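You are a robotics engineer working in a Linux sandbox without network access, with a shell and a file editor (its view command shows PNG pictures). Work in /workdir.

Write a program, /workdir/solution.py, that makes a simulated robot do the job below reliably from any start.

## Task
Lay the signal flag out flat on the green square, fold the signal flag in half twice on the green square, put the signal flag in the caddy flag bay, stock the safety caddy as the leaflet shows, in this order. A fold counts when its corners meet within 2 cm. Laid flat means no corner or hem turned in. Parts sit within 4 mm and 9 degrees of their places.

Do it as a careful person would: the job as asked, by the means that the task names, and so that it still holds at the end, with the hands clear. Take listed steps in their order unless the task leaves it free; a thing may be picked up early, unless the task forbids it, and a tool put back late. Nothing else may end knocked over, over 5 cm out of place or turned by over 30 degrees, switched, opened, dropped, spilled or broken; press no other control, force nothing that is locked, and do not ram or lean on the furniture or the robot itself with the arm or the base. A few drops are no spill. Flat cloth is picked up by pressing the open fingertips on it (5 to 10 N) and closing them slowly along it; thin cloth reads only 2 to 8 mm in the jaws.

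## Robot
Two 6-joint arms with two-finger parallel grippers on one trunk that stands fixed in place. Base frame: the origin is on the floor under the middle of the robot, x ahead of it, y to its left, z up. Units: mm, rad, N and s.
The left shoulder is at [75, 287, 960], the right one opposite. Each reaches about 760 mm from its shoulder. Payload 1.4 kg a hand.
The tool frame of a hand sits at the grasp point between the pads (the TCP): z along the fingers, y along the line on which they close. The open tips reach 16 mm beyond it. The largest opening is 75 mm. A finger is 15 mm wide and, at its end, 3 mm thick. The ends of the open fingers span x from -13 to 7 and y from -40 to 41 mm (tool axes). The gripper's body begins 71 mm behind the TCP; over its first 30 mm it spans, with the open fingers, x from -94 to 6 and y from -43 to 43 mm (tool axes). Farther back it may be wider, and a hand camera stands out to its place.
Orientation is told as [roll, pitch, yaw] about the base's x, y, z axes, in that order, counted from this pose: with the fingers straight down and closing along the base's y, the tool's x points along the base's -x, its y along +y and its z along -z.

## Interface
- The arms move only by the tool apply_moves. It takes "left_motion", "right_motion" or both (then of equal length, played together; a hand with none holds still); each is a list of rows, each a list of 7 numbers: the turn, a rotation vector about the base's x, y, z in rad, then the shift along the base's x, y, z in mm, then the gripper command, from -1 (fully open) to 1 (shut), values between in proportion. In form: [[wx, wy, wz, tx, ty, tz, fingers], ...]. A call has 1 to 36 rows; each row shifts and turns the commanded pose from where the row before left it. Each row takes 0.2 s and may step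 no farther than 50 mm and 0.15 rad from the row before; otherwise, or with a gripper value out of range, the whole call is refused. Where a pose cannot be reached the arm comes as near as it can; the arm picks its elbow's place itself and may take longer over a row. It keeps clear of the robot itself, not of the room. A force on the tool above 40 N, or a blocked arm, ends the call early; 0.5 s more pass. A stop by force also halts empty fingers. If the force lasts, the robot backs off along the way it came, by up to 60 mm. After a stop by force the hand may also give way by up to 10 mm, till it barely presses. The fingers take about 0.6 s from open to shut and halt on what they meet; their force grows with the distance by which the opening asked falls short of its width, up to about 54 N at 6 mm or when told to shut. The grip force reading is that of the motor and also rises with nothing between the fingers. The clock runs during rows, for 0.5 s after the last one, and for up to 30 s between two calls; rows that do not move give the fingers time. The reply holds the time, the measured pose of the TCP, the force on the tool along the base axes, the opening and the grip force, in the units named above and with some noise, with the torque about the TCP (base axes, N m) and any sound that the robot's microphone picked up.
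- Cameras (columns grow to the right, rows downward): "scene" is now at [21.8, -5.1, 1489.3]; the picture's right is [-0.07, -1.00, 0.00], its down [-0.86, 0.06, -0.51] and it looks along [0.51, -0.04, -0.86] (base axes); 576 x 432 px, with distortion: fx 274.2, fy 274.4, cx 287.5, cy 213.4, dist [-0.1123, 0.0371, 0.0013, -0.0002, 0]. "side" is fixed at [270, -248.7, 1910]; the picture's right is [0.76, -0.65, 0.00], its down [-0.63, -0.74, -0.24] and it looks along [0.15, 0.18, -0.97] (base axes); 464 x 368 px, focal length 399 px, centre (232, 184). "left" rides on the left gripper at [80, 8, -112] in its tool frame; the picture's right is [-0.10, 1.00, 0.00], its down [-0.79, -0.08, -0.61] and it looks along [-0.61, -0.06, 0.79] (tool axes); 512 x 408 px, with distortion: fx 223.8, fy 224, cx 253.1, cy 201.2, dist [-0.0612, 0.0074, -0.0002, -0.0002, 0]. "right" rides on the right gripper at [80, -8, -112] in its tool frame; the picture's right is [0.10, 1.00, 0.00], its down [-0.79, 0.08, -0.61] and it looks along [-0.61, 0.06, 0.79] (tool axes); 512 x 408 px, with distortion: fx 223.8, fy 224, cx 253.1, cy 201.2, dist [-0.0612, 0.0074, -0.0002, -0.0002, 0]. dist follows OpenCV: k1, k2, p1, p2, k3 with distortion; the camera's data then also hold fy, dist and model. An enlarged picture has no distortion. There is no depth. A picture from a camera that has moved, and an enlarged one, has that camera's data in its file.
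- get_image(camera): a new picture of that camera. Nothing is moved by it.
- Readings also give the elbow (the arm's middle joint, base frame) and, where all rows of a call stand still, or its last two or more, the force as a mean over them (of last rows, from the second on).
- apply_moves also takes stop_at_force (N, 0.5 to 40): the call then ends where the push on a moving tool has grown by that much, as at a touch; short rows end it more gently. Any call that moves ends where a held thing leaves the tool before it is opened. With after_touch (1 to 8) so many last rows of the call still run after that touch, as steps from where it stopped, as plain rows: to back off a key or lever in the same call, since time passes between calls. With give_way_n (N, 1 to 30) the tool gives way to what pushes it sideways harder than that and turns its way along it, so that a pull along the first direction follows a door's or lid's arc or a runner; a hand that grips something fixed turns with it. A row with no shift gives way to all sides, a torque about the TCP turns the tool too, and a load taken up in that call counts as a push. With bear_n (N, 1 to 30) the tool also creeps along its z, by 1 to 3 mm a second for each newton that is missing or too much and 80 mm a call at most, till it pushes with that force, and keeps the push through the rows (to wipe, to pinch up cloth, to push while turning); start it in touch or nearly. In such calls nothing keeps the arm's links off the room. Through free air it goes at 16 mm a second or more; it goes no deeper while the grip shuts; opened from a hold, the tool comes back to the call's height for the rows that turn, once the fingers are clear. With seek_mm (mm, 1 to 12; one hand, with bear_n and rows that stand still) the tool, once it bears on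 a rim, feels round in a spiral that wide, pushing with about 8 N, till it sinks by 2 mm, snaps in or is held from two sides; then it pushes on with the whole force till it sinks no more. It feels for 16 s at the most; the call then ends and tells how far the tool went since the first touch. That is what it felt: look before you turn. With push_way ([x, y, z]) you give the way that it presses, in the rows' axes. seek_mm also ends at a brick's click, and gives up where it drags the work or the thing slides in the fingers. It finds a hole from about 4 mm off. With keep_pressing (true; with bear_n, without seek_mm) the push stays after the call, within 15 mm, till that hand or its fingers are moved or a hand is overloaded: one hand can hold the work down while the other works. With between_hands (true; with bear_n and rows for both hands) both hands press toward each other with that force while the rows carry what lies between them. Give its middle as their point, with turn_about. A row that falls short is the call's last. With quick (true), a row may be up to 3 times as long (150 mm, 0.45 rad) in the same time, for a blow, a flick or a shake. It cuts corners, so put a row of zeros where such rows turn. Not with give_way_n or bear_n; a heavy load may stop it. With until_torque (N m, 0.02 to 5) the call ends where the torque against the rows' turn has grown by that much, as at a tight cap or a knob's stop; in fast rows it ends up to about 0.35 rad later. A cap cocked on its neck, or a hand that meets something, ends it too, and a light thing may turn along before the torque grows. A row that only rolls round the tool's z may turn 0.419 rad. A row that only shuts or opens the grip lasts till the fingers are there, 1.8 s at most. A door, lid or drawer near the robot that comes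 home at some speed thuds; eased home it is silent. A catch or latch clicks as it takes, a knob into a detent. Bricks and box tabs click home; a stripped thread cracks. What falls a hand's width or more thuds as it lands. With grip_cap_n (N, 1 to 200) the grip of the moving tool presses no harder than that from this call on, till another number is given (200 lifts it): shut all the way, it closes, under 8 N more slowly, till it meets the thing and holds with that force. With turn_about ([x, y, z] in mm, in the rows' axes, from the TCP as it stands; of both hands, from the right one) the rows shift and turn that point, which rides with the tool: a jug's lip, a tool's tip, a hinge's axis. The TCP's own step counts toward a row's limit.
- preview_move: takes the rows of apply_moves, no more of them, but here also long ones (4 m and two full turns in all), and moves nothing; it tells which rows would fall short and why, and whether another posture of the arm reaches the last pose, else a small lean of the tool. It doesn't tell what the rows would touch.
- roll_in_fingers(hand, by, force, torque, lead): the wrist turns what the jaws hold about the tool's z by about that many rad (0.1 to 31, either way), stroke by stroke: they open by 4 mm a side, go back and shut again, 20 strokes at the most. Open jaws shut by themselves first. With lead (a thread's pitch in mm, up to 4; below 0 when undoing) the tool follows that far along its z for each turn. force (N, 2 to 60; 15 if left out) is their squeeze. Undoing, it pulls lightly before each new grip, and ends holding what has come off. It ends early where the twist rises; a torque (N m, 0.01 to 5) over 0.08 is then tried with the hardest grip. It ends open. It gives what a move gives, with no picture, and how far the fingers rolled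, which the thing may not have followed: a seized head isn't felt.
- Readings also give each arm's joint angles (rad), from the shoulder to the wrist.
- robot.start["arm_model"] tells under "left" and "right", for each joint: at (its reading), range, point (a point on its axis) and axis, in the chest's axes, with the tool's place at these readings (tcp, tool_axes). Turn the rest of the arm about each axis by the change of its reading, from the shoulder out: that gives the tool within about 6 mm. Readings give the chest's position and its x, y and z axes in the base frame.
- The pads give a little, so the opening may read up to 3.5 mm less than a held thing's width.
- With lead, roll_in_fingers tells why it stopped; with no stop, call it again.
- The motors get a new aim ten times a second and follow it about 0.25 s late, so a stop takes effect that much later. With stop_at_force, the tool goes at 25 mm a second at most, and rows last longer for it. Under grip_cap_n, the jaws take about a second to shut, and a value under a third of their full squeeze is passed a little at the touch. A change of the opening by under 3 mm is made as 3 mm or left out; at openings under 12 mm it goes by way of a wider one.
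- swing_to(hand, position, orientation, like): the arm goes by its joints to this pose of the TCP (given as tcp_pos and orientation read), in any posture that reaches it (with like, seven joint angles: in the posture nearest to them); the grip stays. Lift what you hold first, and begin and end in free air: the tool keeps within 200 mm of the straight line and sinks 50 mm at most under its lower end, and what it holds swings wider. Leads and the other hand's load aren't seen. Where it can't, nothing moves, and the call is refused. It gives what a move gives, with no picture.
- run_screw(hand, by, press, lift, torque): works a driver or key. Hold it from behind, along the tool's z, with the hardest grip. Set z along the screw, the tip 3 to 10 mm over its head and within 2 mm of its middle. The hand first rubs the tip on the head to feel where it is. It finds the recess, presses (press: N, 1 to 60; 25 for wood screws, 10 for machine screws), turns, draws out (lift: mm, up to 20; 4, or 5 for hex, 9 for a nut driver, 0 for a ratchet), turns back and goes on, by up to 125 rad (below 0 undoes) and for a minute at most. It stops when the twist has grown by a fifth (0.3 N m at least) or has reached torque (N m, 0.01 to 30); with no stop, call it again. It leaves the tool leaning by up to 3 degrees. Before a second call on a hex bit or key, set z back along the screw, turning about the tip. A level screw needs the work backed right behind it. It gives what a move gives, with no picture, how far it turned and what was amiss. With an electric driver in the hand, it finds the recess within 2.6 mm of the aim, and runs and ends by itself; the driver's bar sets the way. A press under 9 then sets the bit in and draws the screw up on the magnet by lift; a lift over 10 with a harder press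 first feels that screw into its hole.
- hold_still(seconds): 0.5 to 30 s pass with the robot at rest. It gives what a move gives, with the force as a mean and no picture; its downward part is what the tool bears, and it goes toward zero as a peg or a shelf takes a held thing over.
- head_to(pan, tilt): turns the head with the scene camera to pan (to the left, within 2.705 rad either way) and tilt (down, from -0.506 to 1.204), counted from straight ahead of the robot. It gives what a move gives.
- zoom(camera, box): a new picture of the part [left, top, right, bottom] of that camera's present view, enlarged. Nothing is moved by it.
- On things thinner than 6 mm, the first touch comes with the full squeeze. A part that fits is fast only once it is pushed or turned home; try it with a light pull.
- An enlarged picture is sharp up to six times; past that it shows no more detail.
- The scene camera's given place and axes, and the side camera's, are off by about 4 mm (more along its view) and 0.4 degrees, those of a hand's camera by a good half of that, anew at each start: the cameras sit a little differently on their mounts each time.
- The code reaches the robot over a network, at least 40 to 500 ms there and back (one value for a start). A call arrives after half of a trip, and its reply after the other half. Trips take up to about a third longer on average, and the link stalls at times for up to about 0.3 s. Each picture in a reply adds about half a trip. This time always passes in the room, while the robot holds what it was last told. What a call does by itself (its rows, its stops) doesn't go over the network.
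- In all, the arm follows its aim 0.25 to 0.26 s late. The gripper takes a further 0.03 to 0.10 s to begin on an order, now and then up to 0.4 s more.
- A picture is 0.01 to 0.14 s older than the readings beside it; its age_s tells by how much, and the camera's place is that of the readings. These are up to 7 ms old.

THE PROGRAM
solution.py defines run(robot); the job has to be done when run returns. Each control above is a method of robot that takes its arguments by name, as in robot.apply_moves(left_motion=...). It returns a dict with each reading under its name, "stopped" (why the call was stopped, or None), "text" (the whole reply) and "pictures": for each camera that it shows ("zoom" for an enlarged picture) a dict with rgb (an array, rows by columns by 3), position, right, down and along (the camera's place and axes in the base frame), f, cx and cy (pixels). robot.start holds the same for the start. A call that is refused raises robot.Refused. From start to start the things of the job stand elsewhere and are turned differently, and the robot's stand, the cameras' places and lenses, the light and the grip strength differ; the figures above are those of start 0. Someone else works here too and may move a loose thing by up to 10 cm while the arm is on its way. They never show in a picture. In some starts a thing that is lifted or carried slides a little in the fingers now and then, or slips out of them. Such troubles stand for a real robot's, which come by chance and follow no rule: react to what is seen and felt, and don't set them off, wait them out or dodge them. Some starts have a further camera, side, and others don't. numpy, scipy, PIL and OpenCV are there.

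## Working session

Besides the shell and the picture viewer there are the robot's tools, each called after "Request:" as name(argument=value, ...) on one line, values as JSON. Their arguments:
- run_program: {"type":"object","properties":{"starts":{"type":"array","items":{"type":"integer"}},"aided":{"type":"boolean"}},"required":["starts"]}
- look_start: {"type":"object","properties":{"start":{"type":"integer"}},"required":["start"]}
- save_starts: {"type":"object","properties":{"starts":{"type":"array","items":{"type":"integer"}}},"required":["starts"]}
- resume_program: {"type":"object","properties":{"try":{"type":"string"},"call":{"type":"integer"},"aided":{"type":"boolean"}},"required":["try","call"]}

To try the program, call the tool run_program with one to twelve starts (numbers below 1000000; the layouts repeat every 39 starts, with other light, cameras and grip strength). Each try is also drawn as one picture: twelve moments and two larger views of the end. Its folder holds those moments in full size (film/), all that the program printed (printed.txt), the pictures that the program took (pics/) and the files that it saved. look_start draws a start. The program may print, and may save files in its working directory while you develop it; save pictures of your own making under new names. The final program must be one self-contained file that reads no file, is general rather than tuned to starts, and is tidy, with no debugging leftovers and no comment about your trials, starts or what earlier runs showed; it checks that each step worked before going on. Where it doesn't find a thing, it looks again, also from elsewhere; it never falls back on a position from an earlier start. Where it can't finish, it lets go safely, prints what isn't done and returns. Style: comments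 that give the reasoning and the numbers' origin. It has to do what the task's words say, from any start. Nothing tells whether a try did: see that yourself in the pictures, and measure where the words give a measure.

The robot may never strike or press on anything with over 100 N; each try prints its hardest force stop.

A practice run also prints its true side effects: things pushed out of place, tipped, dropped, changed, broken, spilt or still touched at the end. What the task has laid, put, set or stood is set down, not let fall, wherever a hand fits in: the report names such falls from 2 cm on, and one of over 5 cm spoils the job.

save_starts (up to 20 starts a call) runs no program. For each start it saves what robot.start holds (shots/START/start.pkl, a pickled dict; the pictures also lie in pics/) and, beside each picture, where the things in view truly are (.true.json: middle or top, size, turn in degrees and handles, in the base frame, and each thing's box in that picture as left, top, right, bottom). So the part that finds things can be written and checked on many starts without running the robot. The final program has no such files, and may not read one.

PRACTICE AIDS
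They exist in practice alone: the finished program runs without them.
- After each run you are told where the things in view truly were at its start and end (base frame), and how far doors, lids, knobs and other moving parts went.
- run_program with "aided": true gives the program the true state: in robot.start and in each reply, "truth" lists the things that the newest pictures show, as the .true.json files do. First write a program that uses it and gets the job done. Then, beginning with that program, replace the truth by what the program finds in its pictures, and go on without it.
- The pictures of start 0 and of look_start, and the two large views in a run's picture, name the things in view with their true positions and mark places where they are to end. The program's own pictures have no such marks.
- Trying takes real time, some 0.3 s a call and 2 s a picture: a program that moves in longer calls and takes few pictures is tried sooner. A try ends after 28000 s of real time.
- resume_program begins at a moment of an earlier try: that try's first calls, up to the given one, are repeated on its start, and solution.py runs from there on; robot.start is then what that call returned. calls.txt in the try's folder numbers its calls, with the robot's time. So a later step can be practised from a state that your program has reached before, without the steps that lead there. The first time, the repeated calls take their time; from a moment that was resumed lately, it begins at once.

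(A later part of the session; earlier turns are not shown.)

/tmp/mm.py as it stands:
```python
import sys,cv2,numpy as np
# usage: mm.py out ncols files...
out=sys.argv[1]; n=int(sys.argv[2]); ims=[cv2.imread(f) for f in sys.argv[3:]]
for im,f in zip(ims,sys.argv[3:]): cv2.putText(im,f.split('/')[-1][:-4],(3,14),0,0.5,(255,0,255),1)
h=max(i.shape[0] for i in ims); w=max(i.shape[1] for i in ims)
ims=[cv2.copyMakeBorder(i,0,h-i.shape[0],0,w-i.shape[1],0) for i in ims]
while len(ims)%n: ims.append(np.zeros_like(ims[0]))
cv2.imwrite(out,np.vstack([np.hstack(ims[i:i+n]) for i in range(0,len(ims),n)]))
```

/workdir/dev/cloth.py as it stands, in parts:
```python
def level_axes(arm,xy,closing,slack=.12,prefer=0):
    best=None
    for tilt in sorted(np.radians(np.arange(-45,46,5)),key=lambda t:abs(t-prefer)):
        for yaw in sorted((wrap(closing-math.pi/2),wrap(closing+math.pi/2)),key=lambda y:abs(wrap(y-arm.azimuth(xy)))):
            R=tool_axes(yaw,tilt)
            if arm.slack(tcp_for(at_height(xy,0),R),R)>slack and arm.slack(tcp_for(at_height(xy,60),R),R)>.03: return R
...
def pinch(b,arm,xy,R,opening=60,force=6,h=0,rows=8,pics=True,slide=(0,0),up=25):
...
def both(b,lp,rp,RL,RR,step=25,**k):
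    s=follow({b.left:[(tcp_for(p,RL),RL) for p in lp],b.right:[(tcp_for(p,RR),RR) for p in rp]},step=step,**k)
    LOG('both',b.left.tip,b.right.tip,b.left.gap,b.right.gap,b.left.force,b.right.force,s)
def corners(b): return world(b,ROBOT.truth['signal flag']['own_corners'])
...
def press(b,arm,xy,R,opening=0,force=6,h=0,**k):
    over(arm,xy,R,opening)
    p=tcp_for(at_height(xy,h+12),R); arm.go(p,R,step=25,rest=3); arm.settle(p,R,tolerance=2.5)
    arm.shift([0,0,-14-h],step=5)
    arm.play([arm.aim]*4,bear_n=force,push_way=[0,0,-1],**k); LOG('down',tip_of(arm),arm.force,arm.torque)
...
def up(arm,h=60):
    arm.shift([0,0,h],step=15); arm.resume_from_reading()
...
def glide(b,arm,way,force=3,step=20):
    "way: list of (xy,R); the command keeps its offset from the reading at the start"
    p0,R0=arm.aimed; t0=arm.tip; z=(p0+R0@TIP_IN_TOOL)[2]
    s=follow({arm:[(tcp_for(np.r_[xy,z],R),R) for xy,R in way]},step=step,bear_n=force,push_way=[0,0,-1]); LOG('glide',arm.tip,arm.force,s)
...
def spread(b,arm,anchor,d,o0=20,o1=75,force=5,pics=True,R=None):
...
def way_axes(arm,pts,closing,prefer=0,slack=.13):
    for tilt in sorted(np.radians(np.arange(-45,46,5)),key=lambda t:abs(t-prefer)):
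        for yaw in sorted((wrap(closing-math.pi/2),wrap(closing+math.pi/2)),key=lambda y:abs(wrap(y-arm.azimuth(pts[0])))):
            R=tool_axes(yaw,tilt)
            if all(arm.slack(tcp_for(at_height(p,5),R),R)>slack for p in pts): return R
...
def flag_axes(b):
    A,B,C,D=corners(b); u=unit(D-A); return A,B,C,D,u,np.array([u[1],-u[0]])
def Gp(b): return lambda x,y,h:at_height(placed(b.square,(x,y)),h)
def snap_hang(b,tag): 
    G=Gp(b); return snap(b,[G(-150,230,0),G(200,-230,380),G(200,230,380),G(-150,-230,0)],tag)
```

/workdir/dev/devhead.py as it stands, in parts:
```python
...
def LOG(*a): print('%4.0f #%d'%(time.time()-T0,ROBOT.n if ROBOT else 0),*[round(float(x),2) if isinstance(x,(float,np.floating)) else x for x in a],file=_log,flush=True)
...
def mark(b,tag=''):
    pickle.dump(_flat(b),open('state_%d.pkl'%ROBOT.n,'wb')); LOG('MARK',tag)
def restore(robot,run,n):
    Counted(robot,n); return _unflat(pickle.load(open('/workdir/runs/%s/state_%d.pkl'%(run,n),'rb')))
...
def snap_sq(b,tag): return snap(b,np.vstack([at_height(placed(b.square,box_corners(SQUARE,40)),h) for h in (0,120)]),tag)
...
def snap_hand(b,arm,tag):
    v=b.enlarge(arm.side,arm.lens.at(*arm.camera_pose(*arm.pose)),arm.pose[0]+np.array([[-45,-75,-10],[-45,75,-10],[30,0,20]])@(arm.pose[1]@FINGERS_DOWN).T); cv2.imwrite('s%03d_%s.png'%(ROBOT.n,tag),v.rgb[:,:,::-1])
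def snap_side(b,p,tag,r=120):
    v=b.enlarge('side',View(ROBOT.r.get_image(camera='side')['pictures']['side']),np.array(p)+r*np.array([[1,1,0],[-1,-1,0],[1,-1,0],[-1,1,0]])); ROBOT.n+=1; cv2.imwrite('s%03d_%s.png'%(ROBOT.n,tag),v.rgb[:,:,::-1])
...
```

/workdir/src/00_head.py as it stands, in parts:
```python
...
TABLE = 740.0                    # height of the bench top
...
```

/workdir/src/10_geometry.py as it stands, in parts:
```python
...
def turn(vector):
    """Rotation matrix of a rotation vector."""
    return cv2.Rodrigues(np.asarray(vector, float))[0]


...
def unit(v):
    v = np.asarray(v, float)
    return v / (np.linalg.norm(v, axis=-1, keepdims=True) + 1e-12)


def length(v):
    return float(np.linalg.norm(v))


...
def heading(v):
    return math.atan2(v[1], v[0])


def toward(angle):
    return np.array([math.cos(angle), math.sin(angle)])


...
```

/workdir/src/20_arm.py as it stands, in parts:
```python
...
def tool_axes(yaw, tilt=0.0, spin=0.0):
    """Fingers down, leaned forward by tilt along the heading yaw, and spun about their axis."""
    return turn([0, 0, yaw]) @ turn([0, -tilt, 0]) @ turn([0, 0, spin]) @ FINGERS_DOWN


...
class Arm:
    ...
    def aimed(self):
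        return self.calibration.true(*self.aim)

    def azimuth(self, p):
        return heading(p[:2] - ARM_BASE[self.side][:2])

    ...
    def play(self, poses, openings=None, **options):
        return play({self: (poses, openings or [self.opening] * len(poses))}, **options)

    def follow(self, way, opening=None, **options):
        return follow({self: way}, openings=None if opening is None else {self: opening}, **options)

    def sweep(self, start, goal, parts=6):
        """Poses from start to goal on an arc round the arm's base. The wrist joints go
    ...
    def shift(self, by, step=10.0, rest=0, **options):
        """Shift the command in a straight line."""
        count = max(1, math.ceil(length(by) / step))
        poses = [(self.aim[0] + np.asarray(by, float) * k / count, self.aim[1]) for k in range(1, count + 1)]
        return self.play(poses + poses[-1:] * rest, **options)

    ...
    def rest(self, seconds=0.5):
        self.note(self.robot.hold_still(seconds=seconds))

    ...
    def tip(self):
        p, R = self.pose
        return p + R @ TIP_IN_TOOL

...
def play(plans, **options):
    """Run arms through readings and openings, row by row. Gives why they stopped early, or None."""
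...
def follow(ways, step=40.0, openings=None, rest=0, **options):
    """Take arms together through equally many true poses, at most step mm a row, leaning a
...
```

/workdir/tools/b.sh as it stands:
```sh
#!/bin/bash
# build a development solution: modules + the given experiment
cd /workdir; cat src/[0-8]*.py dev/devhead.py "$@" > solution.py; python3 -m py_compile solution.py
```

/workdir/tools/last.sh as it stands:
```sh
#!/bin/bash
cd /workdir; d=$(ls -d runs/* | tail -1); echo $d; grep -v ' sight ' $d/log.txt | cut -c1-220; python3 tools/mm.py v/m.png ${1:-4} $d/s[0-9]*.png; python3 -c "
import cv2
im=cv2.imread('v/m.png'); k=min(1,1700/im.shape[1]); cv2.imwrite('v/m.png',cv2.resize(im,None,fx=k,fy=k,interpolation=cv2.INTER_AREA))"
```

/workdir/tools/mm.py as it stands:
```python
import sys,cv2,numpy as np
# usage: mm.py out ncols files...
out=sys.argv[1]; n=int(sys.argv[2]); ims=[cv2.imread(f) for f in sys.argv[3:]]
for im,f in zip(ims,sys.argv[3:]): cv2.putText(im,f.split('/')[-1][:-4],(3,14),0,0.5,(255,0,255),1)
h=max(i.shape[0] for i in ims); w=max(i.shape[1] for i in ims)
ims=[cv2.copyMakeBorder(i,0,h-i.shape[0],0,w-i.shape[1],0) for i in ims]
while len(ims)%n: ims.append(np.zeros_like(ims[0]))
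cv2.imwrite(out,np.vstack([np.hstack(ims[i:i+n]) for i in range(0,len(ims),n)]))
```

View /workdir/v/m.png

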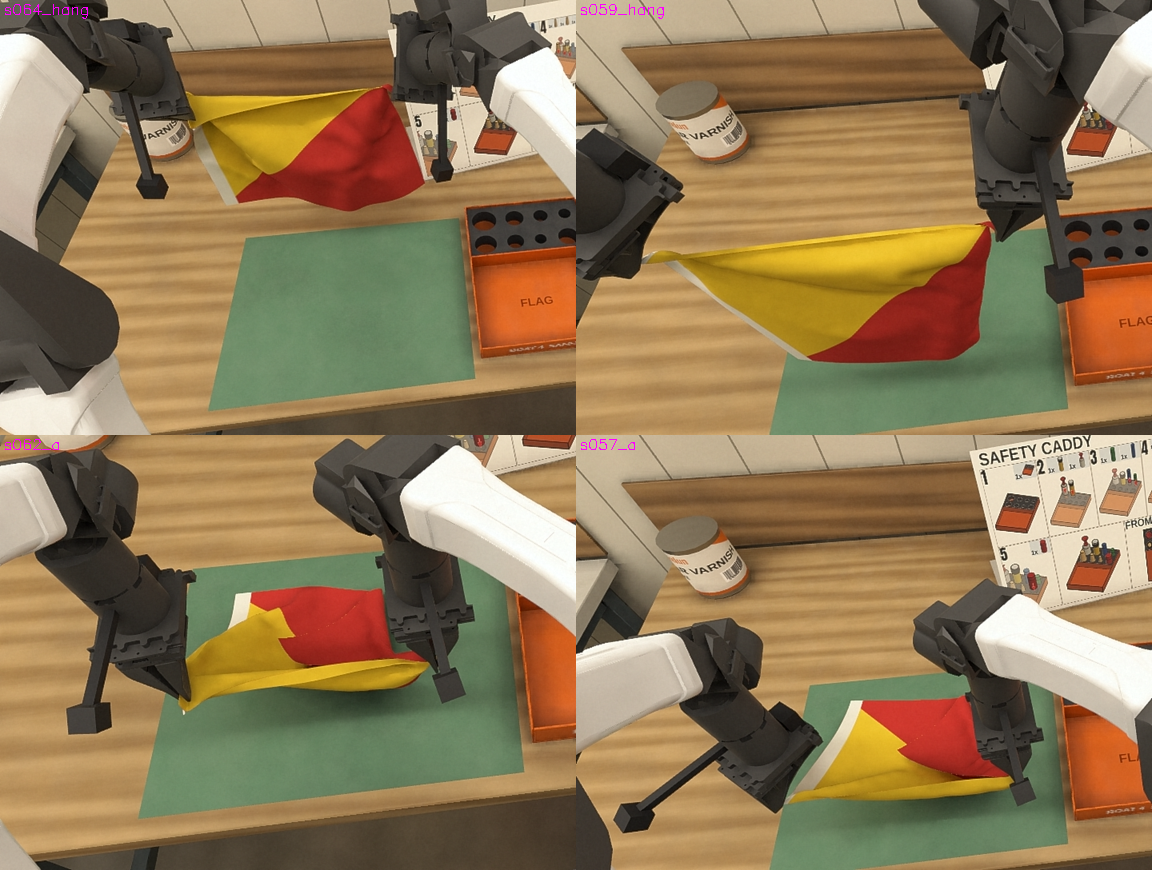

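```bash
cd /workdir && cat > dev/e27.py <<'EOF'
def shake(b,steps):
    ps={a:[] for a in (b.left,b.right)}
    for a in ps:
        ps[a]=[(a.aim[0]+np.array(s,float),a.aim[1]) for s in steps]
    s=play({a:(ps[a],[0]*len(steps)) for a in ps},quick=True); LOG('shake',s,b.left.gap,b.right.gap)
def run(robot):
    b=restore(robot,'032_start0',59); L,R=b.left,b.right; G=Gp(b)
    snap_hang(b,'0'); L.rest(5); snap_hang(b,'5s'); snap_side(b,G(-100,0,200),'5s',r=220)
    RL,RR=L.aimed[1],R.aimed[1]
    both(b,[G(-130,175,350)],[G(-130,-175,350)],RL,RR,rest=5); snap_hang(b,'taut')
    shake(b,[(0,0,0),(100,0,0),(100,0,0),(0,0,0),(0,0,0),(100,0,0),(100,0,0),(0,0,0),(0,0,0),(0,0,0),(0,0,0)]); snap_hang(b,'shx')
    L.rest(3); snap_hang(b,'3s')
    shake(b,[(0,0,0),(0,0,100),(0,0,100),(0,0,0),(0,0,0),(0,0,100),(0,0,100),(0,0,0),(0,0,0),(0,0,0),(0,0,0)]); snap_hang(b,'shz')
    snap_side(b,G(-100,0,200),'end',r=220); mark(b)
EOF
tools/b.sh dev/cloth.py dev/e27.py
```

```text
(no output)
```

Request:
resume_program(try="032_start0", call=59, aided=true)

```text
start 0: the program ran to its end; ended at 134 s after 15 calls; force stops 0; side effects: signal flag is still touched; picture: runs/033_start0/film.png
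truly, at the start (base frame, mm): signal flag middle [485.0, 176.0, 743.0], its own corners [[326.0, 320.0, 740.0], [334.0, 25.0, 740.0], [550.0, 239.0, 741.0], [629.0, 351.0, 740.0]], 74% lying open; green square top [485.0, 215.0, 740.0], turned -90.0 degrees; caddy flag bay top [437.0, -135.0, 744.0], turned -90.0 degrees; signal horn middle [485.0, -342.0, 804.0], turned 43.0 degrees; flashlight middle [572.0, -547.0, 797.0], turned 57.0 degrees; spare plug tube middle [487.0, -420.0, 790.0], turned -137.0 degrees; shear pin tube middle [365.0, -455.0, 775.0], turned -53.0 degrees; large bung middle [425.0, -474.0, 782.0], turned 18.0 degrees; medium bung middle [553.0, -440.0, 776.0], turned -125.0 degrees; small bung middle [420.0, -359.0, 770.0], turned -109.0 degrees; patch tub middle [360.0, -324.0, 778.0], turned -177.0 degrees; safety caddy middle [500.0, -135.0, 760.0], turned -90.0 degrees
truly, at the end (base frame, mm): signal flag middle [424.0, 206.0, 977.0], its own corners [[433.0, 385.0, 1110.0], [371.0, 37.0, 1101.0], [497.0, 64.0, 859.0], [471.0, 374.0, 819.0]], 11% lying open; caddy flag bay top [437.0, -135.0, 744.0], turned -90.0 degrees; signal horn middle [485.0, -342.0, 804.0], turned 43.0 degrees; flashlight middle [572.0, -547.0, 797.0], turned 57.0 degrees; spare plug tube middle [487.0, -420.0, 790.0], turned -137.0 degrees; shear pin tube middle [365.0, -455.0, 775.0], turned -53.0 degrees; large bung middle [425.0, -474.0, 782.0], turned 18.0 degrees; medium bung middle [553.0, -440.0, 776.0], turned -125.0 degrees; small bung middle [420.0, -359.0, 770.0], turned -109.0 degrees; patch tub middle [360.0, -324.0, 778.0], turned -177.0 degrees; safety caddy middle [500.0, -135.0, 760.0], turned -90.0 degrees
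```

```bash
cd /workdir && tools/last.sh 4
```

```text
runs/033_start0
 140 #60 snap 0 [[357.0, 378.0, 1108.0], [352.0, 41.0, 1104.0], [433.0, 183.0, 880.0], [400.0, 371.0, 818.0]] 1108.0 0.13
 151 #62 snap 5s [[357.0, 378.0, 1109.0], [352.0, 41.0, 1104.0], [434.0, 180.0, 879.0], [401.0, 371.0, 818.0]] 1109.0 0.13
 159 #65 both [ 348.37  392.46 1091.75] [ 350.92   41.81 1090.85] 0.8 1.3 [-0.85 -0.83 -1.52] [2.03 3.11 2.23] None
 160 #66 snap taut [[356.0, 384.0, 1109.0], [350.0, 35.0, 1098.0], [473.0, 110.0, 864.0], [399.0, 376.0, 818.0]] 1109.0 0.1
 164 #67 STOPPED out of reach
 164 #67 shake out of reach 0.8 1.3
 166 #68 snap shx [[433.0, 386.0, 1111.0], [372.0, 38.0, 1103.0], [506.0, 98.0, 869.0], [448.0, 378.0, 819.0]] 1111.0 0.12
 190 #70 snap 3s [[433.0, 386.0, 1110.0], [372.0, 38.0, 1103.0], [500.0, 68.0, 863.0], [472.0, 371.0, 819.0]] 1110.0 0.11
 198 #71 STOPPED out of reach
 198 #71 shake out of reach 0.8 1.3
 200 #72 snap shz [[433.0, 386.0, 1110.0], [372.0, 37.0, 1101.0], [498.0, 65.0, 859.0], [470.0, 374.0, 819.0]] 1110.0 0.11
 206 #74 MARK 
```

View /workdir/v/m.png

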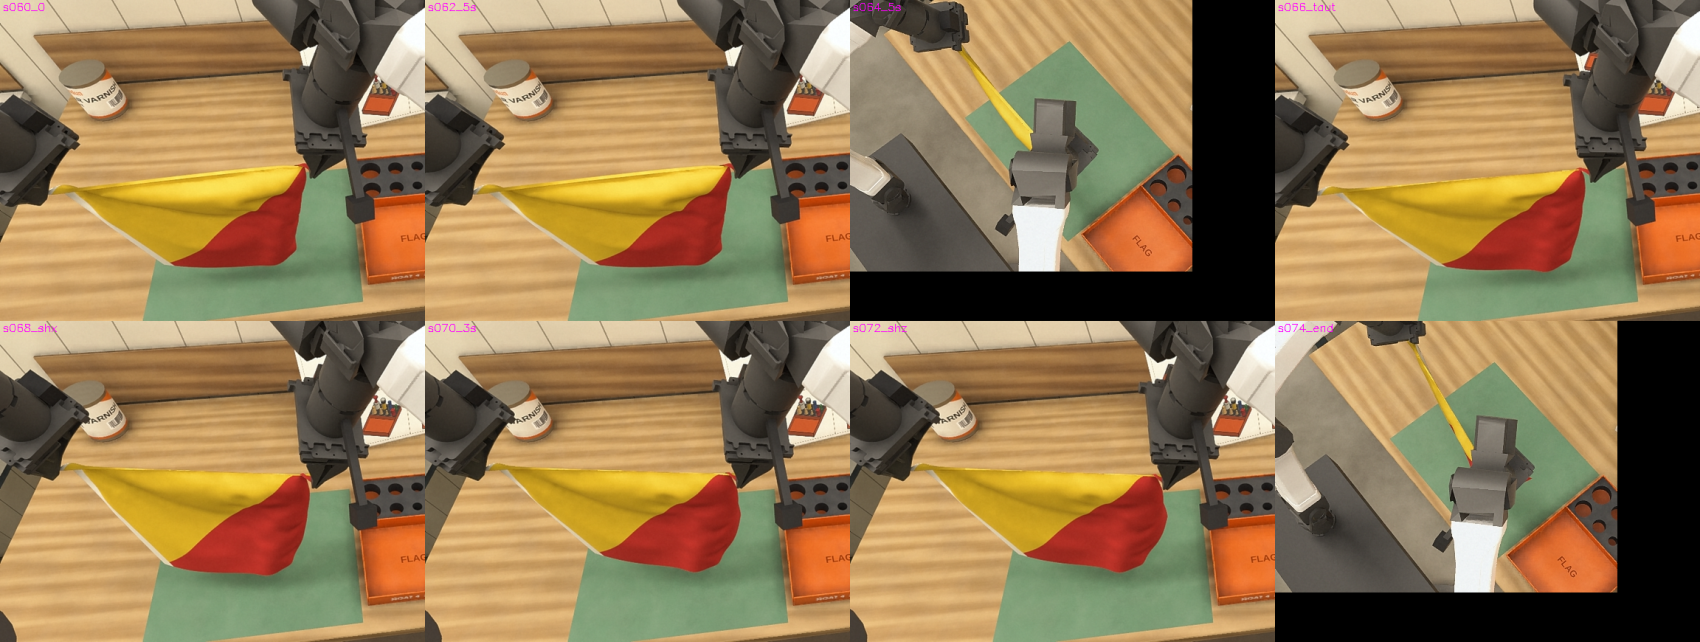

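```bash
cd /workdir && grep -l ' spread ' runs/*/log.txt; for d in $(grep -l ' spread ' runs/*/log.txt); do echo $d; grep -E 'snap|spread|down' $d | cut -c1-170; done; d=$(dirname $(grep -l ' spread ' runs/*/log.txt | head -1)); sed -n '/^def run/,$p' $d/solution.py; python3 tools/mm.py v/m.png 4 $d/s[0-9]*.png; python3 -c "
import cv2
im=cv2.imread('v/m.png'); k=min(1,1700/im.shape[1]); cv2.imwrite('v/m.png',cv2.resize(im,None,fx=k,fy=k,interpolation=cv2.INTER_AREA))"
```

```text
runs/024_start0/log.txt
runs/025_start0/log.txt
runs/024_start0/log.txt
   1 #39 snap start [[326.0, 320.0, 740.0], [334.0, 25.0, 740.0], [550.0, 239.0, 741.0], [629.0, 351.0, 740.0]] 769.0 0.74
  12 #44 down [520.03 213.74 736.54] [1.19 0.46 5.31] [-0.03 -0.03  0.  ]
  25 #46 spread [532.88 196.09 720.  ] [ 2.8 -0.5 -1.3] 74.7
  30 #50 snap k0 [[323.0, 320.0, 740.0], [334.0, 46.0, 740.0], [573.0, 221.0, 747.0], [626.0, 355.0, 740.0]] 765.0 0.75
  43 #56 down [537.33 200.66 737.63] [-1.86  0.61  5.06] [-0.08  0.01 -0.05]
  51 #58 spread [543.87 183.96 722.48] [ 1.4 -0.3 -0.9] 68.5
  58 #62 snap k1 [[336.0, 320.0, 740.0], [336.0, 49.0, 740.0], [585.0, 210.0, 748.0], [637.0, 345.0, 740.0]] 763.0 0.75
  71 #68 down [550.2  192.17 739.18] [-0.08  0.02  5.65] [-0.05 -0.02  0.01]
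  79 #70 spread [560.8  168.92 720.6 ] [ 1.  -1.1 -2.2] 74.7
  86 #74 snap k2 [[340.0, 321.0, 740.0], [340.0, 54.0, 740.0], [596.0, 201.0, 748.0], [642.0, 342.0, 740.0]] 763.0 0.76
runs/025_start0/log.txt
   1 #39 snap start [[326.0, 320.0, 740.0], [334.0, 25.0, 740.0], [550.0, 239.0, 741.0], [629.0, 351.0, 740.0]] 769.0 0.74
  10 #43 down [519.33 215.4  736.92] [-0.93  0.12  2.92] [-0.02 -0.01 -0.01]
  12 #44 true down [519.57 215.37 736.65] [-0.27 -0.42 -0.01] [ 1.69 -0.56  1.61] [15.37 17.68  6.94] 15 q 
  17 #45 spread [524.15 210.9  736.65] [-3.3  1.7  6.3] [-0.04 -0.01 -0.03] 34.2 [0.161, 1.241, 0.0, 0.764, 1.182, 1.658, 0.93]
  22 #47 spread [533.07 204.44 737.5 ] [0.5 0.3 5.8] [ 0.08  0.08 -0.06] 48.2 [0.169, 1.288, 0.0, 0.665, 1.218, 1.658, 0.935]
  30 #49 spread [536.   199.11 734.53] [1.3 0.  0.5] [-0.04  0.02 -0.01] 61.9 [0.178, 1.346, 0.0, 0.56, 1.271, 1.66, 0.949]
  37 #51 spread [534.86 195.23 728.28] [ 1.9  0.3 -1.6] [-0.01  0.02 -0.02] 74.7 [0.183, 1.459, 0.0, 0.356, 1.388, 1.655, 0.956]
def run(robot):
    b=restore(robot,'009_start0',38); L,R=b.left,b.right; snap_sq(b,'start')
    for k in range(3):
        A,B,C,D=corners(b); f=unit(B-C); g=np.array([-f[1],f[0]])
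        spread(b,L,C+f*35-g*8,g,force=4); b.park(L); snap_sq(b,'k%d'%k); mark(b)
```

View /workdir/v/m.png

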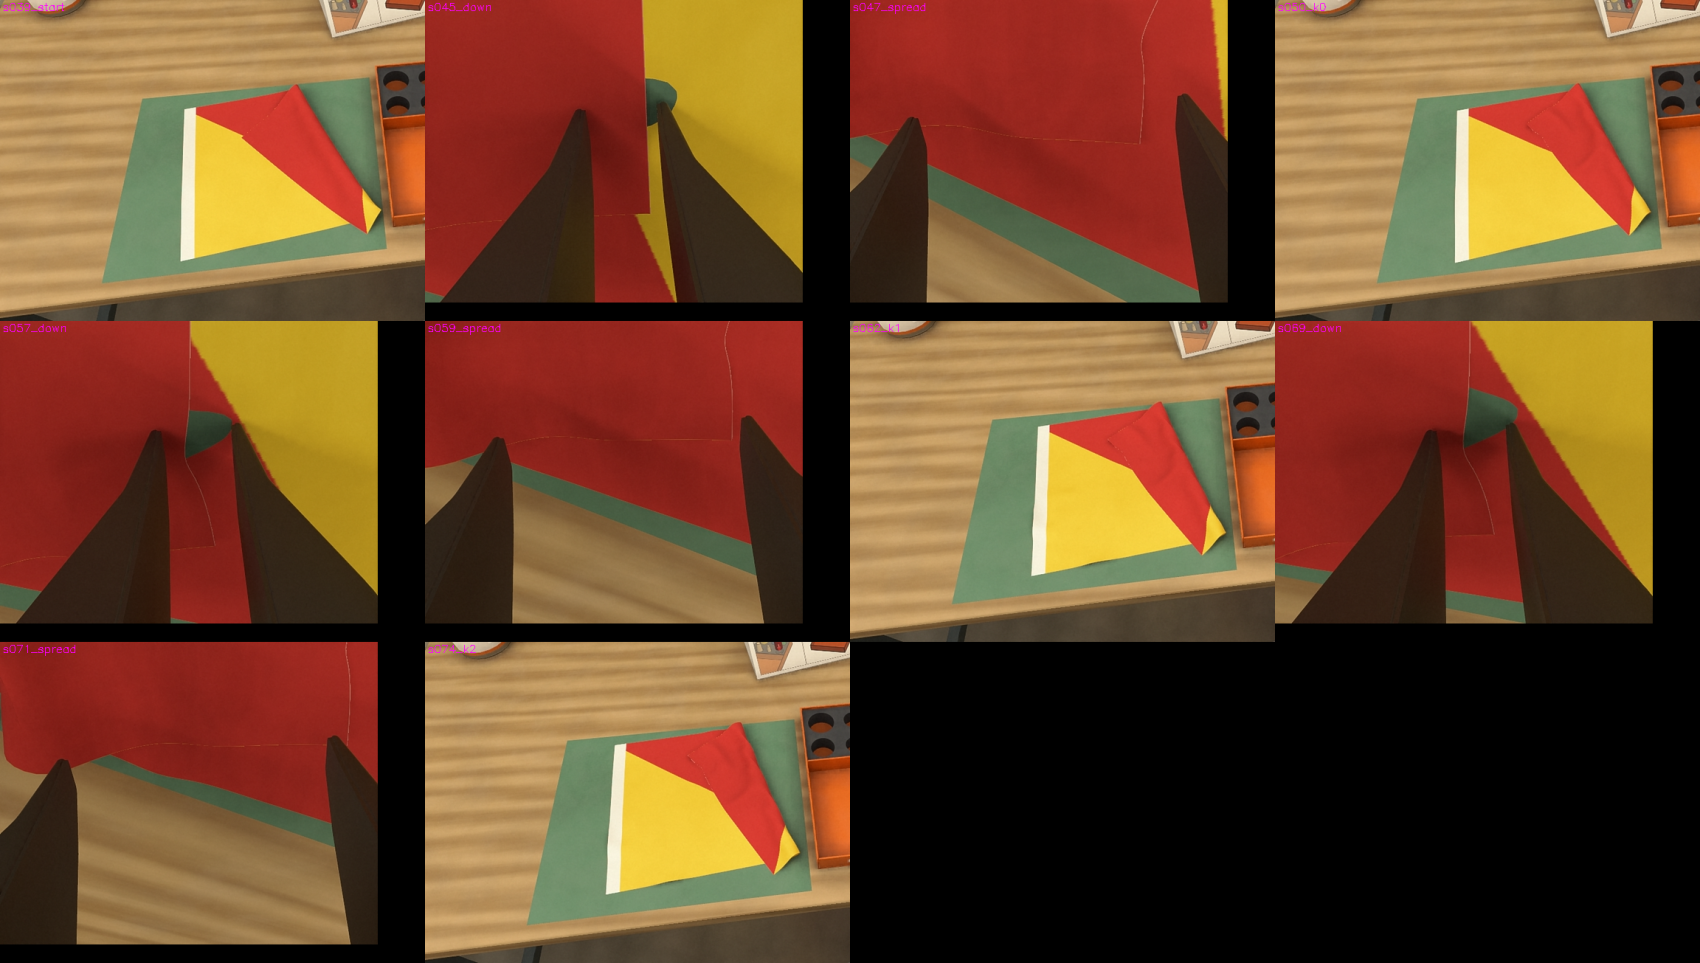

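```bash
cd /workdir && cat >> dev/cloth.py <<'EOF'
def drag(b,arm,a,e,h0,h1,opening=75,force=5,tilt=0,step=12):
    "press at a with closing heading h0, slide to e with heading h1"
    R0=way_axes(arm,[a,e],h0,prefer=tilt); R1=turn([0,0,h1-h0])@R0
    press(b,arm,a,R0,opening,force)
    glide(b,arm,[(e,R1)],force=force,step=step); up(arm)
def spread2(b,arm,anchor,d,o0=16,o1=75,force=4,pics=True):
    xy=anchor+d*(o0/2+1.5); R=way_axes(arm,[xy,xy+d*30],heading(d),slack=.17)
    if R is None: LOG('no reach'); return False
    spread(b,arm,anchor,d,o0,o1,force,pics,R); return True
def aside(b,arm):
    p,R=arm.aimed; g=np.array([330.,560.,TABLE+170]) if arm.side=='left' else np.array([250.,-350.,TABLE+220])
    arm.follow([(np.r_[p[:2],max(p[2],TABLE+130)],R)]+arm.sweep((np.r_[p[:2],max(p[2],TABLE+130)],R),(g,tool_axes(arm.azimuth(g),.3)),parts=3),step=48)
EOF
cat > dev/e28.py <<'EOF'
def run(robot):
    b=restore(robot,'009_start0',38); L,R=b.left,b.right; snap_sq(b,'start'); G=Gp(b)
    A,B,C,D,u,v=flag_axes(b)
    drag(b,L,A+120*u+10*v,G(-180+120,200,0)[:2],heading(u),0.)
    aside(b,L); snap_sq(b,'moved'); mark(b)
    for k in range(5):
        A,B,C,D,u,v=flag_axes(b); f=unit(B-C); g=np.array([-f[1],f[0]]); d=toward(heading(u)-math.radians(72))
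        if not spread2(b,L,C+f*22-g*7,d,o0=20,pics=k<2): break
        aside(b,L); snap_sq(b,'k%d'%k); mark(b)
EOF
tools/b.sh dev/cloth.py dev/e28.py
```

```text
(no output)
```

Request:
resume_program(try="009_start0", call=38, aided=true)

```text
start 0: the program ran to its end; ended at 183 s after 59 calls; force stops 0; side effects: none; picture: runs/034_start0/film.png
truly, at the start (base frame, mm): signal flag middle [485.0, 176.0, 743.0], its own corners [[326.0, 320.0, 740.0], [334.0, 25.0, 740.0], [550.0, 239.0, 741.0], [629.0, 351.0, 740.0]], 74% lying open; green square top [485.0, 215.0, 740.0], turned -90.0 degrees; caddy flag bay top [437.0, -135.0, 744.0], turned -90.0 degrees; signal horn middle [485.0, -342.0, 804.0], turned 43.0 degrees; flashlight middle [572.0, -547.0, 797.0], turned 57.0 degrees; spare plug tube middle [487.0, -420.0, 790.0], turned -137.0 degrees; shear pin tube middle [365.0, -455.0, 775.0], turned -53.0 degrees; large bung middle [425.0, -474.0, 782.0], turned 18.0 degrees; medium bung middle [553.0, -440.0, 776.0], turned -125.0 degrees; small bung middle [420.0, -359.0, 770.0], turned -109.0 degrees; patch tub middle [360.0, -324.0, 778.0], turned -177.0 degrees; safety caddy middle [500.0, -135.0, 760.0], turned -90.0 degrees
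truly, at the end (base frame, mm): signal flag middle [480.0, 97.0, 747.0], its own corners [[559.0, 258.0, 748.0], [283.0, 122.0, 740.0], [551.0, 83.0, 750.0], [632.0, 166.0, 740.0]], 52% lying open; green square top [485.0, 215.0, 740.0], turned -90.0 degrees; caddy flag bay top [437.0, -135.0, 744.0], turned -90.0 degrees; signal horn middle [485.0, -342.0, 804.0], turned 43.0 degrees; flashlight middle [572.0, -547.0, 797.0], turned 57.0 degrees; spare plug tube middle [487.0, -420.0, 790.0], turned -137.0 degrees; shear pin tube middle [365.0, -455.0, 775.0], turned -53.0 degrees; large bung middle [425.0, -474.0, 782.0], turned 18.0 degrees; medium bung middle [553.0, -440.0, 776.0], turned -125.0 degrees; small bung middle [420.0, -359.0, 770.0], turned -109.0 degrees; patch tub middle [360.0, -324.0, 778.0], turned -177.0 degrees
```

```bash
cd /workdir && tools/last.sh 4
```

```text
runs/034_start0
   1 #39 snap start [[326.0, 320.0, 740.0], [334.0, 25.0, 740.0], [550.0, 239.0, 741.0], [629.0, 351.0, 740.0]] 769.0 0.74
  11 #43 down [437.52 323.48 734.98] [-0.09 -0.68  4.97] [-0.16  0.32  0.08]
  22 #44 glide [413.72 413.46 735.34] [ 1.4 -1.   6.5] None
  30 #47 snap moved [[322.0, 415.0, 742.0], [303.0, 106.0, 740.0], [517.0, 316.0, 741.0], [609.0, 412.0, 740.0]] 781.0 0.67
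  30 #47 MARK 
  38 #52 down [492.76 297.27 736.39] [-2.04  0.06  4.19] [-0.12 -0.02  0.  ]
  50 #54 spread [502.71 273.21 736.79] [-4.4  0.4  5.1] 74.6
  58 #58 snap k0 [[382.0, 405.0, 740.0], [289.0, 109.0, 740.0], [541.0, 266.0, 741.0], [628.0, 360.0, 740.0]] 777.0 0.64
  58 #58 MARK 
  68 #63 down [510.77 250.19 737.39] [-2.5   0.31  4.89] [-0.05  0.04 -0.05]
  79 #65 spread [518.74 224.62 737.61] [-2.6  2.7  5.7] 74.9
  90 #69 snap k1 [[441.0, 385.0, 742.0], [286.0, 114.0, 740.0], [555.0, 217.0, 751.0], [625.0, 320.0, 740.0]] 778.0 0.6
  90 #69 MARK 
 103 #74 down [524.9  205.68 737.7 ] [-1.54  0.26  3.41] [-0.06  0.04 -0.01]
 118 #75 spread [528.53 181.35 738.31] [-3.1  1.4  5.2] 74.9
 134 #78 snap k2 [[489.0, 352.0, 740.0], [284.0, 119.0, 740.0], [563.0, 173.0, 746.0], [638.0, 268.0, 740.0]] 777.0 0.58
 134 #78 MARK 
 153 #84 down [531.98 166.44 738.88] [-2.48  0.86  4.66] [-0.06  0.06 -0.04]
 168 #85 spread [531.1  141.57 739.89] [-1.7  2.5  5.1] 74.9
 185 #88 snap k3 [[531.0, 308.0, 743.0], [284.0, 123.0, 740.0], [563.0, 125.0, 749.0], [641.0, 214.0, 740.0]] 778.0 0.56
 185 #88 MARK 
 213 #93 down [530.65 122.59 738.76] [-1.87  0.42  4.98] [-0.06  0.04  0.01]
 230 #94 spread [525.31  96.64 740.23] [1.2 0.6 5.4] 74.4
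 249 #97 snap k4 [[559.0, 258.0, 748.0], [283.0, 122.0, 740.0], [551.0, 83.0, 750.0], [632.0, 166.0, 740.0]] 791.0 0.52
 249 #97 MARK 
```

View /workdir/v/m.png

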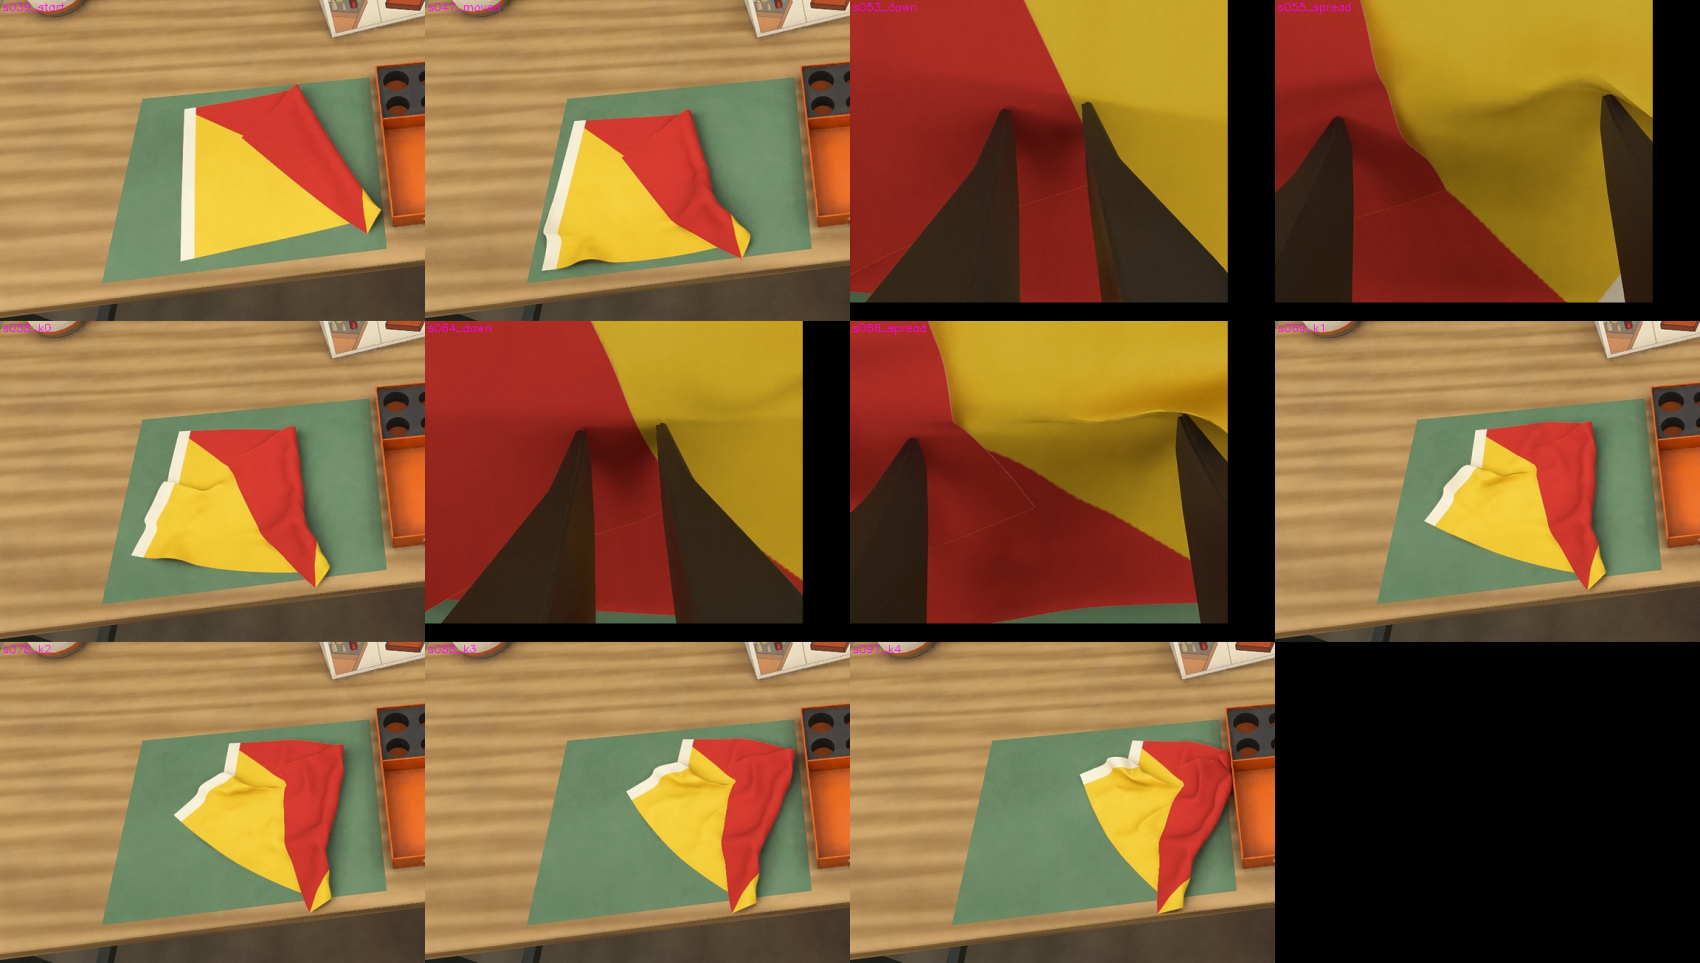

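```bash
cd /workdir && cat > dev/e29.py <<'EOF'
def run(robot):
    b=restore(robot,'009_start0',38); L,R=b.left,b.right; snap_sq(b,'start'); G=Gp(b)
    A,B,C,D,u,v=flag_axes(b)
    pr=A+14*u+240*v; RR=way_axes(R,[pr],heading(v))
    press(b,R,pr,RR,0,2); mark(b)
    da=unit(u+v); pa=A+13*da; RL=level_axes(L,pa,heading(da)+math.pi/2)
    if not pinch(b,L,pa,RL,opening=44,pics=False,up=12): return
    snap_sq(b,'held'); mark(b)
    for k in range(5):
        s=L.shift(np.r_[-32*v,0],step=8,rest=1); LOG(L.tip,L.force,L.gap,R.tip,R.force,s); snap_hand(b,R,'p%d'%k)
    snap_sq(b,'pulled'); up(R); aside(b,R); snap_sq(b,'end'); mark(b)
EOF
tools/b.sh dev/cloth.py dev/e29.py
```

```text
(no output)
```

Request:
resume_program(try="009_start0", call=38, aided=true)

```text
start 0: the program ran to its end; ended at 117 s after 29 calls; force stops 0; side effects: signal flag is still touched; picture: runs/035_start0/film.png
truly, at the start (base frame, mm): signal flag middle [485.0, 176.0, 743.0], its own corners [[326.0, 320.0, 740.0], [334.0, 25.0, 740.0], [550.0, 239.0, 741.0], [629.0, 351.0, 740.0]], 74% lying open; green square top [485.0, 215.0, 740.0], turned -90.0 degrees; caddy flag bay top [437.0, -135.0, 744.0], turned -90.0 degrees; signal horn middle [485.0, -342.0, 804.0], turned 43.0 degrees; flashlight middle [572.0, -547.0, 797.0], turned 57.0 degrees; spare plug tube middle [487.0, -420.0, 790.0], turned -137.0 degrees; shear pin tube middle [365.0, -455.0, 775.0], turned -53.0 degrees; large bung middle [425.0, -474.0, 782.0], turned 18.0 degrees; medium bung middle [553.0, -440.0, 776.0], turned -125.0 degrees; small bung middle [420.0, -359.0, 770.0], turned -109.0 degrees; patch tub middle [360.0, -324.0, 778.0], turned -177.0 degrees; safety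 caddy middle [500.0, -135.0, 760.0], turned -90.0 degrees
truly, at the end (base frame, mm): signal flag middle [417.0, 294.0, 745.0], its own corners [[322.0, 475.0, 768.0], [315.0, 119.0, 757.0], [461.0, 341.0, 741.0], [603.0, 406.0, 740.0]], 59% lying open; green square top [485.0, 215.0, 740.0], turned -90.0 degrees; caddy flag bay top [437.0, -135.0, 744.0], turned -90.0 degrees; signal horn middle [485.0, -342.0, 804.0], turned 43.0 degrees; flashlight middle [572.0, -547.0, 797.0], turned 57.0 degrees; spare plug tube middle [487.0, -420.0, 790.0], turned -137.0 degrees; shear pin tube middle [365.0, -455.0, 775.0], turned -53.0 degrees; large bung middle [425.0, -474.0, 782.0], turned 18.0 degrees; medium bung middle [553.0, -440.0, 776.0], turned -125.0 degrees; small bung middle [420.0, -359.0, 770.0], turned -109.0 degrees; patch tub middle [360.0, -324.0, 778.0], turned -177.0 degrees; safety caddy middle [500.0, -135.0, 760.0], turned -90.0 degrees
```

```bash
cd /workdir && tools/last.sh 4
```

```text
runs/035_start0
   1 #39 snap start [[326.0, 320.0, 740.0], [334.0, 25.0, 740.0], [550.0, 239.0, 741.0], [629.0, 351.0, 740.0]] 769.0 0.74
  18 #45 down [360.38  85.93 738.6 ] [-0.29 -0.89  3.42] [0.01 0.04 0.03]
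  18 #45 MARK 
  62 #50 down [328.88 312.99 734.84] [-0.06 -0.3   9.27] [-0.28 -0.02  0.04]
  71 #51 STOPPED stopped in row 6 (left hand): the held thing left the tool; the commanded pose is now the measured one
  71 #51 shut [329.45 312.56 735.45] [ 0.91 -1.12  7.01] 10.7
  77 #52 up [328.36 312.11 745.45] [ 0.21  0.21 -1.19] 0.8 None
  79 #53 snap held [[339.0, 308.0, 764.0], [334.0, 25.0, 740.0], [550.0, 240.0, 741.0], [626.0, 352.0, 740.0]] 769.0 0.72
  79 #53 MARK 
  88 #54 [323.16 341.63 745.42] [ 1.8 -0.9 -0.9] 0.8 [360.38  85.93 738.6 ] [-0.29 -0.89  3.42] None
 102 #56 [319.01 375.18 745.94] [ 0.6 -0.6 -0.7] 0.8 [360.38  85.93 738.6 ] [-0.29 -0.89  3.42] None
 117 #58 [317.29 409.94 747.62] [ 0.5 -1.1  0.2] 0.8 [360.38  85.93 738.6 ] [-0.29 -0.89  3.42] None
 131 #60 [312.83 444.15 747.68] [-0.6 -1.9 -0.4] 0.8 [360.38  85.93 738.6 ] [-0.29 -0.89  3.42] None
 143 #62 [307.65 481.17 747.81] [-1.9 -0.8  1.3] 0.8 [360.38  85.93 738.6 ] [-0.29 -0.89  3.42] None
 146 #64 snap pulled [[322.0, 475.0, 768.0], [325.0, 117.0, 756.0], [460.0, 341.0, 741.0], [603.0, 405.0, 740.0]] 772.0 0.58
 169 #67 snap end [[322.0, 475.0, 768.0], [315.0, 119.0, 757.0], [461.0, 341.0, 741.0], [603.0, 406.0, 740.0]] 772.0 0.59
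 169 #67 MARK 
```

View /workdir/v/m.png

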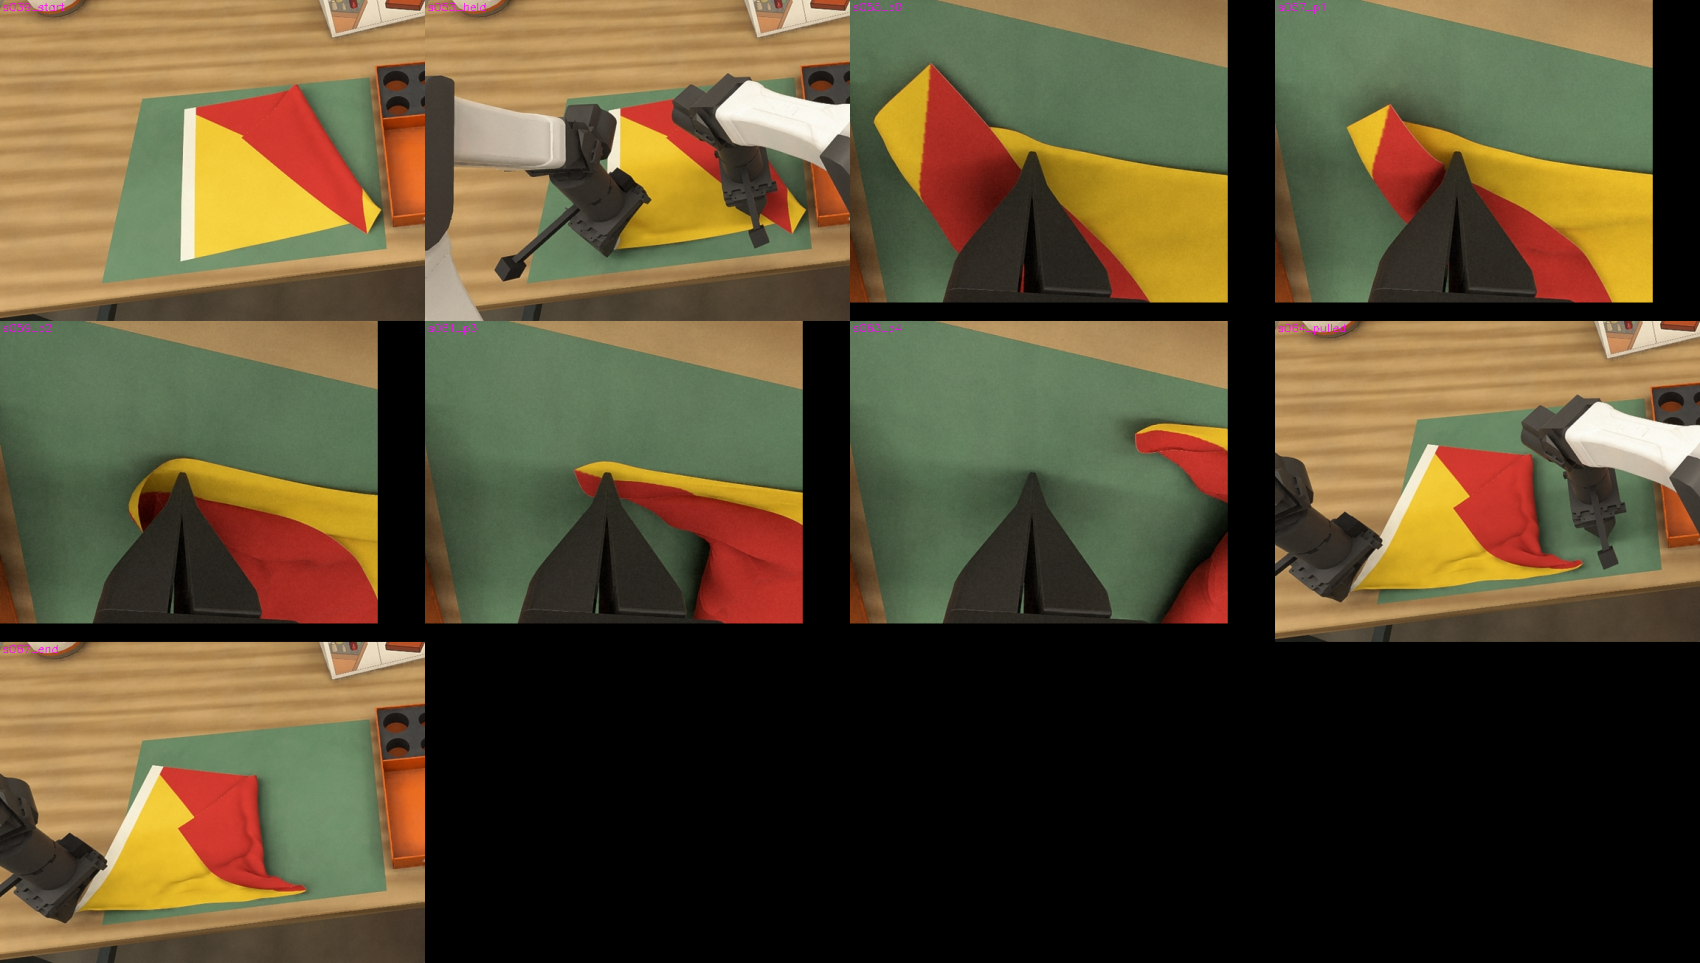

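```bash
cd /workdir && cat > dev/e30.py <<'EOF'
def run(robot):
    b=restore(robot,'012_start0',73); L,R=b.left,b.right; snap_sq(b,'start'); G=Gp(b)
    A,B,C,D=corners(b); u=unit(D-A); v=unit(C-D)
    dc=unit(-u-v); dd=unit(-u+v)
    pc=C+26*dc; RR=way_axes(R,[pc],heading(dc),slack=.12)
    pd=D+13*dd; RL=way_axes(L,[pd],heading(dd)+math.pi/2,slack=.12)
    LOG(RR,RL)
    if RL is None: pd=D+26*dd; RL=way_axes(L,[pd],heading(dd))
    if not pinch(b,R,pc,RR,opening=44,up=12): return
    if not pinch(b,L,pd,RL,opening=44,up=12): return
    snap_sq(b,'held'); mark(b)
    w=length(L.tip[:2]-R.tip[:2])/2
    both(b,[G(60,w,140)],[G(60,-w,140)],RL,RR); snap_hang(b,'a')
    both(b,[G(-40,w,260),G(-100,w,340)],[G(-40,-w,260),G(-100,-w,340)],RL,RR,rest=5); snap_hang(b,'hang'); mark(b)
    both(b,[G(-140,w,280),G(-30,w,150)],[G(-140,-w,280),G(-30,-w,150)],RL,RR,step=20); snap_hang(b,'half')
    both(b,[G(80,w,40),G(135,w,10)],[G(80,-w,40),G(135,-w,10)],RL,RR,step=20,rest=2); snap_sq(b,'laid'); mark(b)
    play({a:([a.aim]*5,[8,16,24,30,30]) for a in (L,R)})
    aside(b,L); aside(b,R); snap_sq(b,'end'); mark(b)
EOF
tools/b.sh dev/cloth.py dev/e30.py
```

```text
(no output)
```

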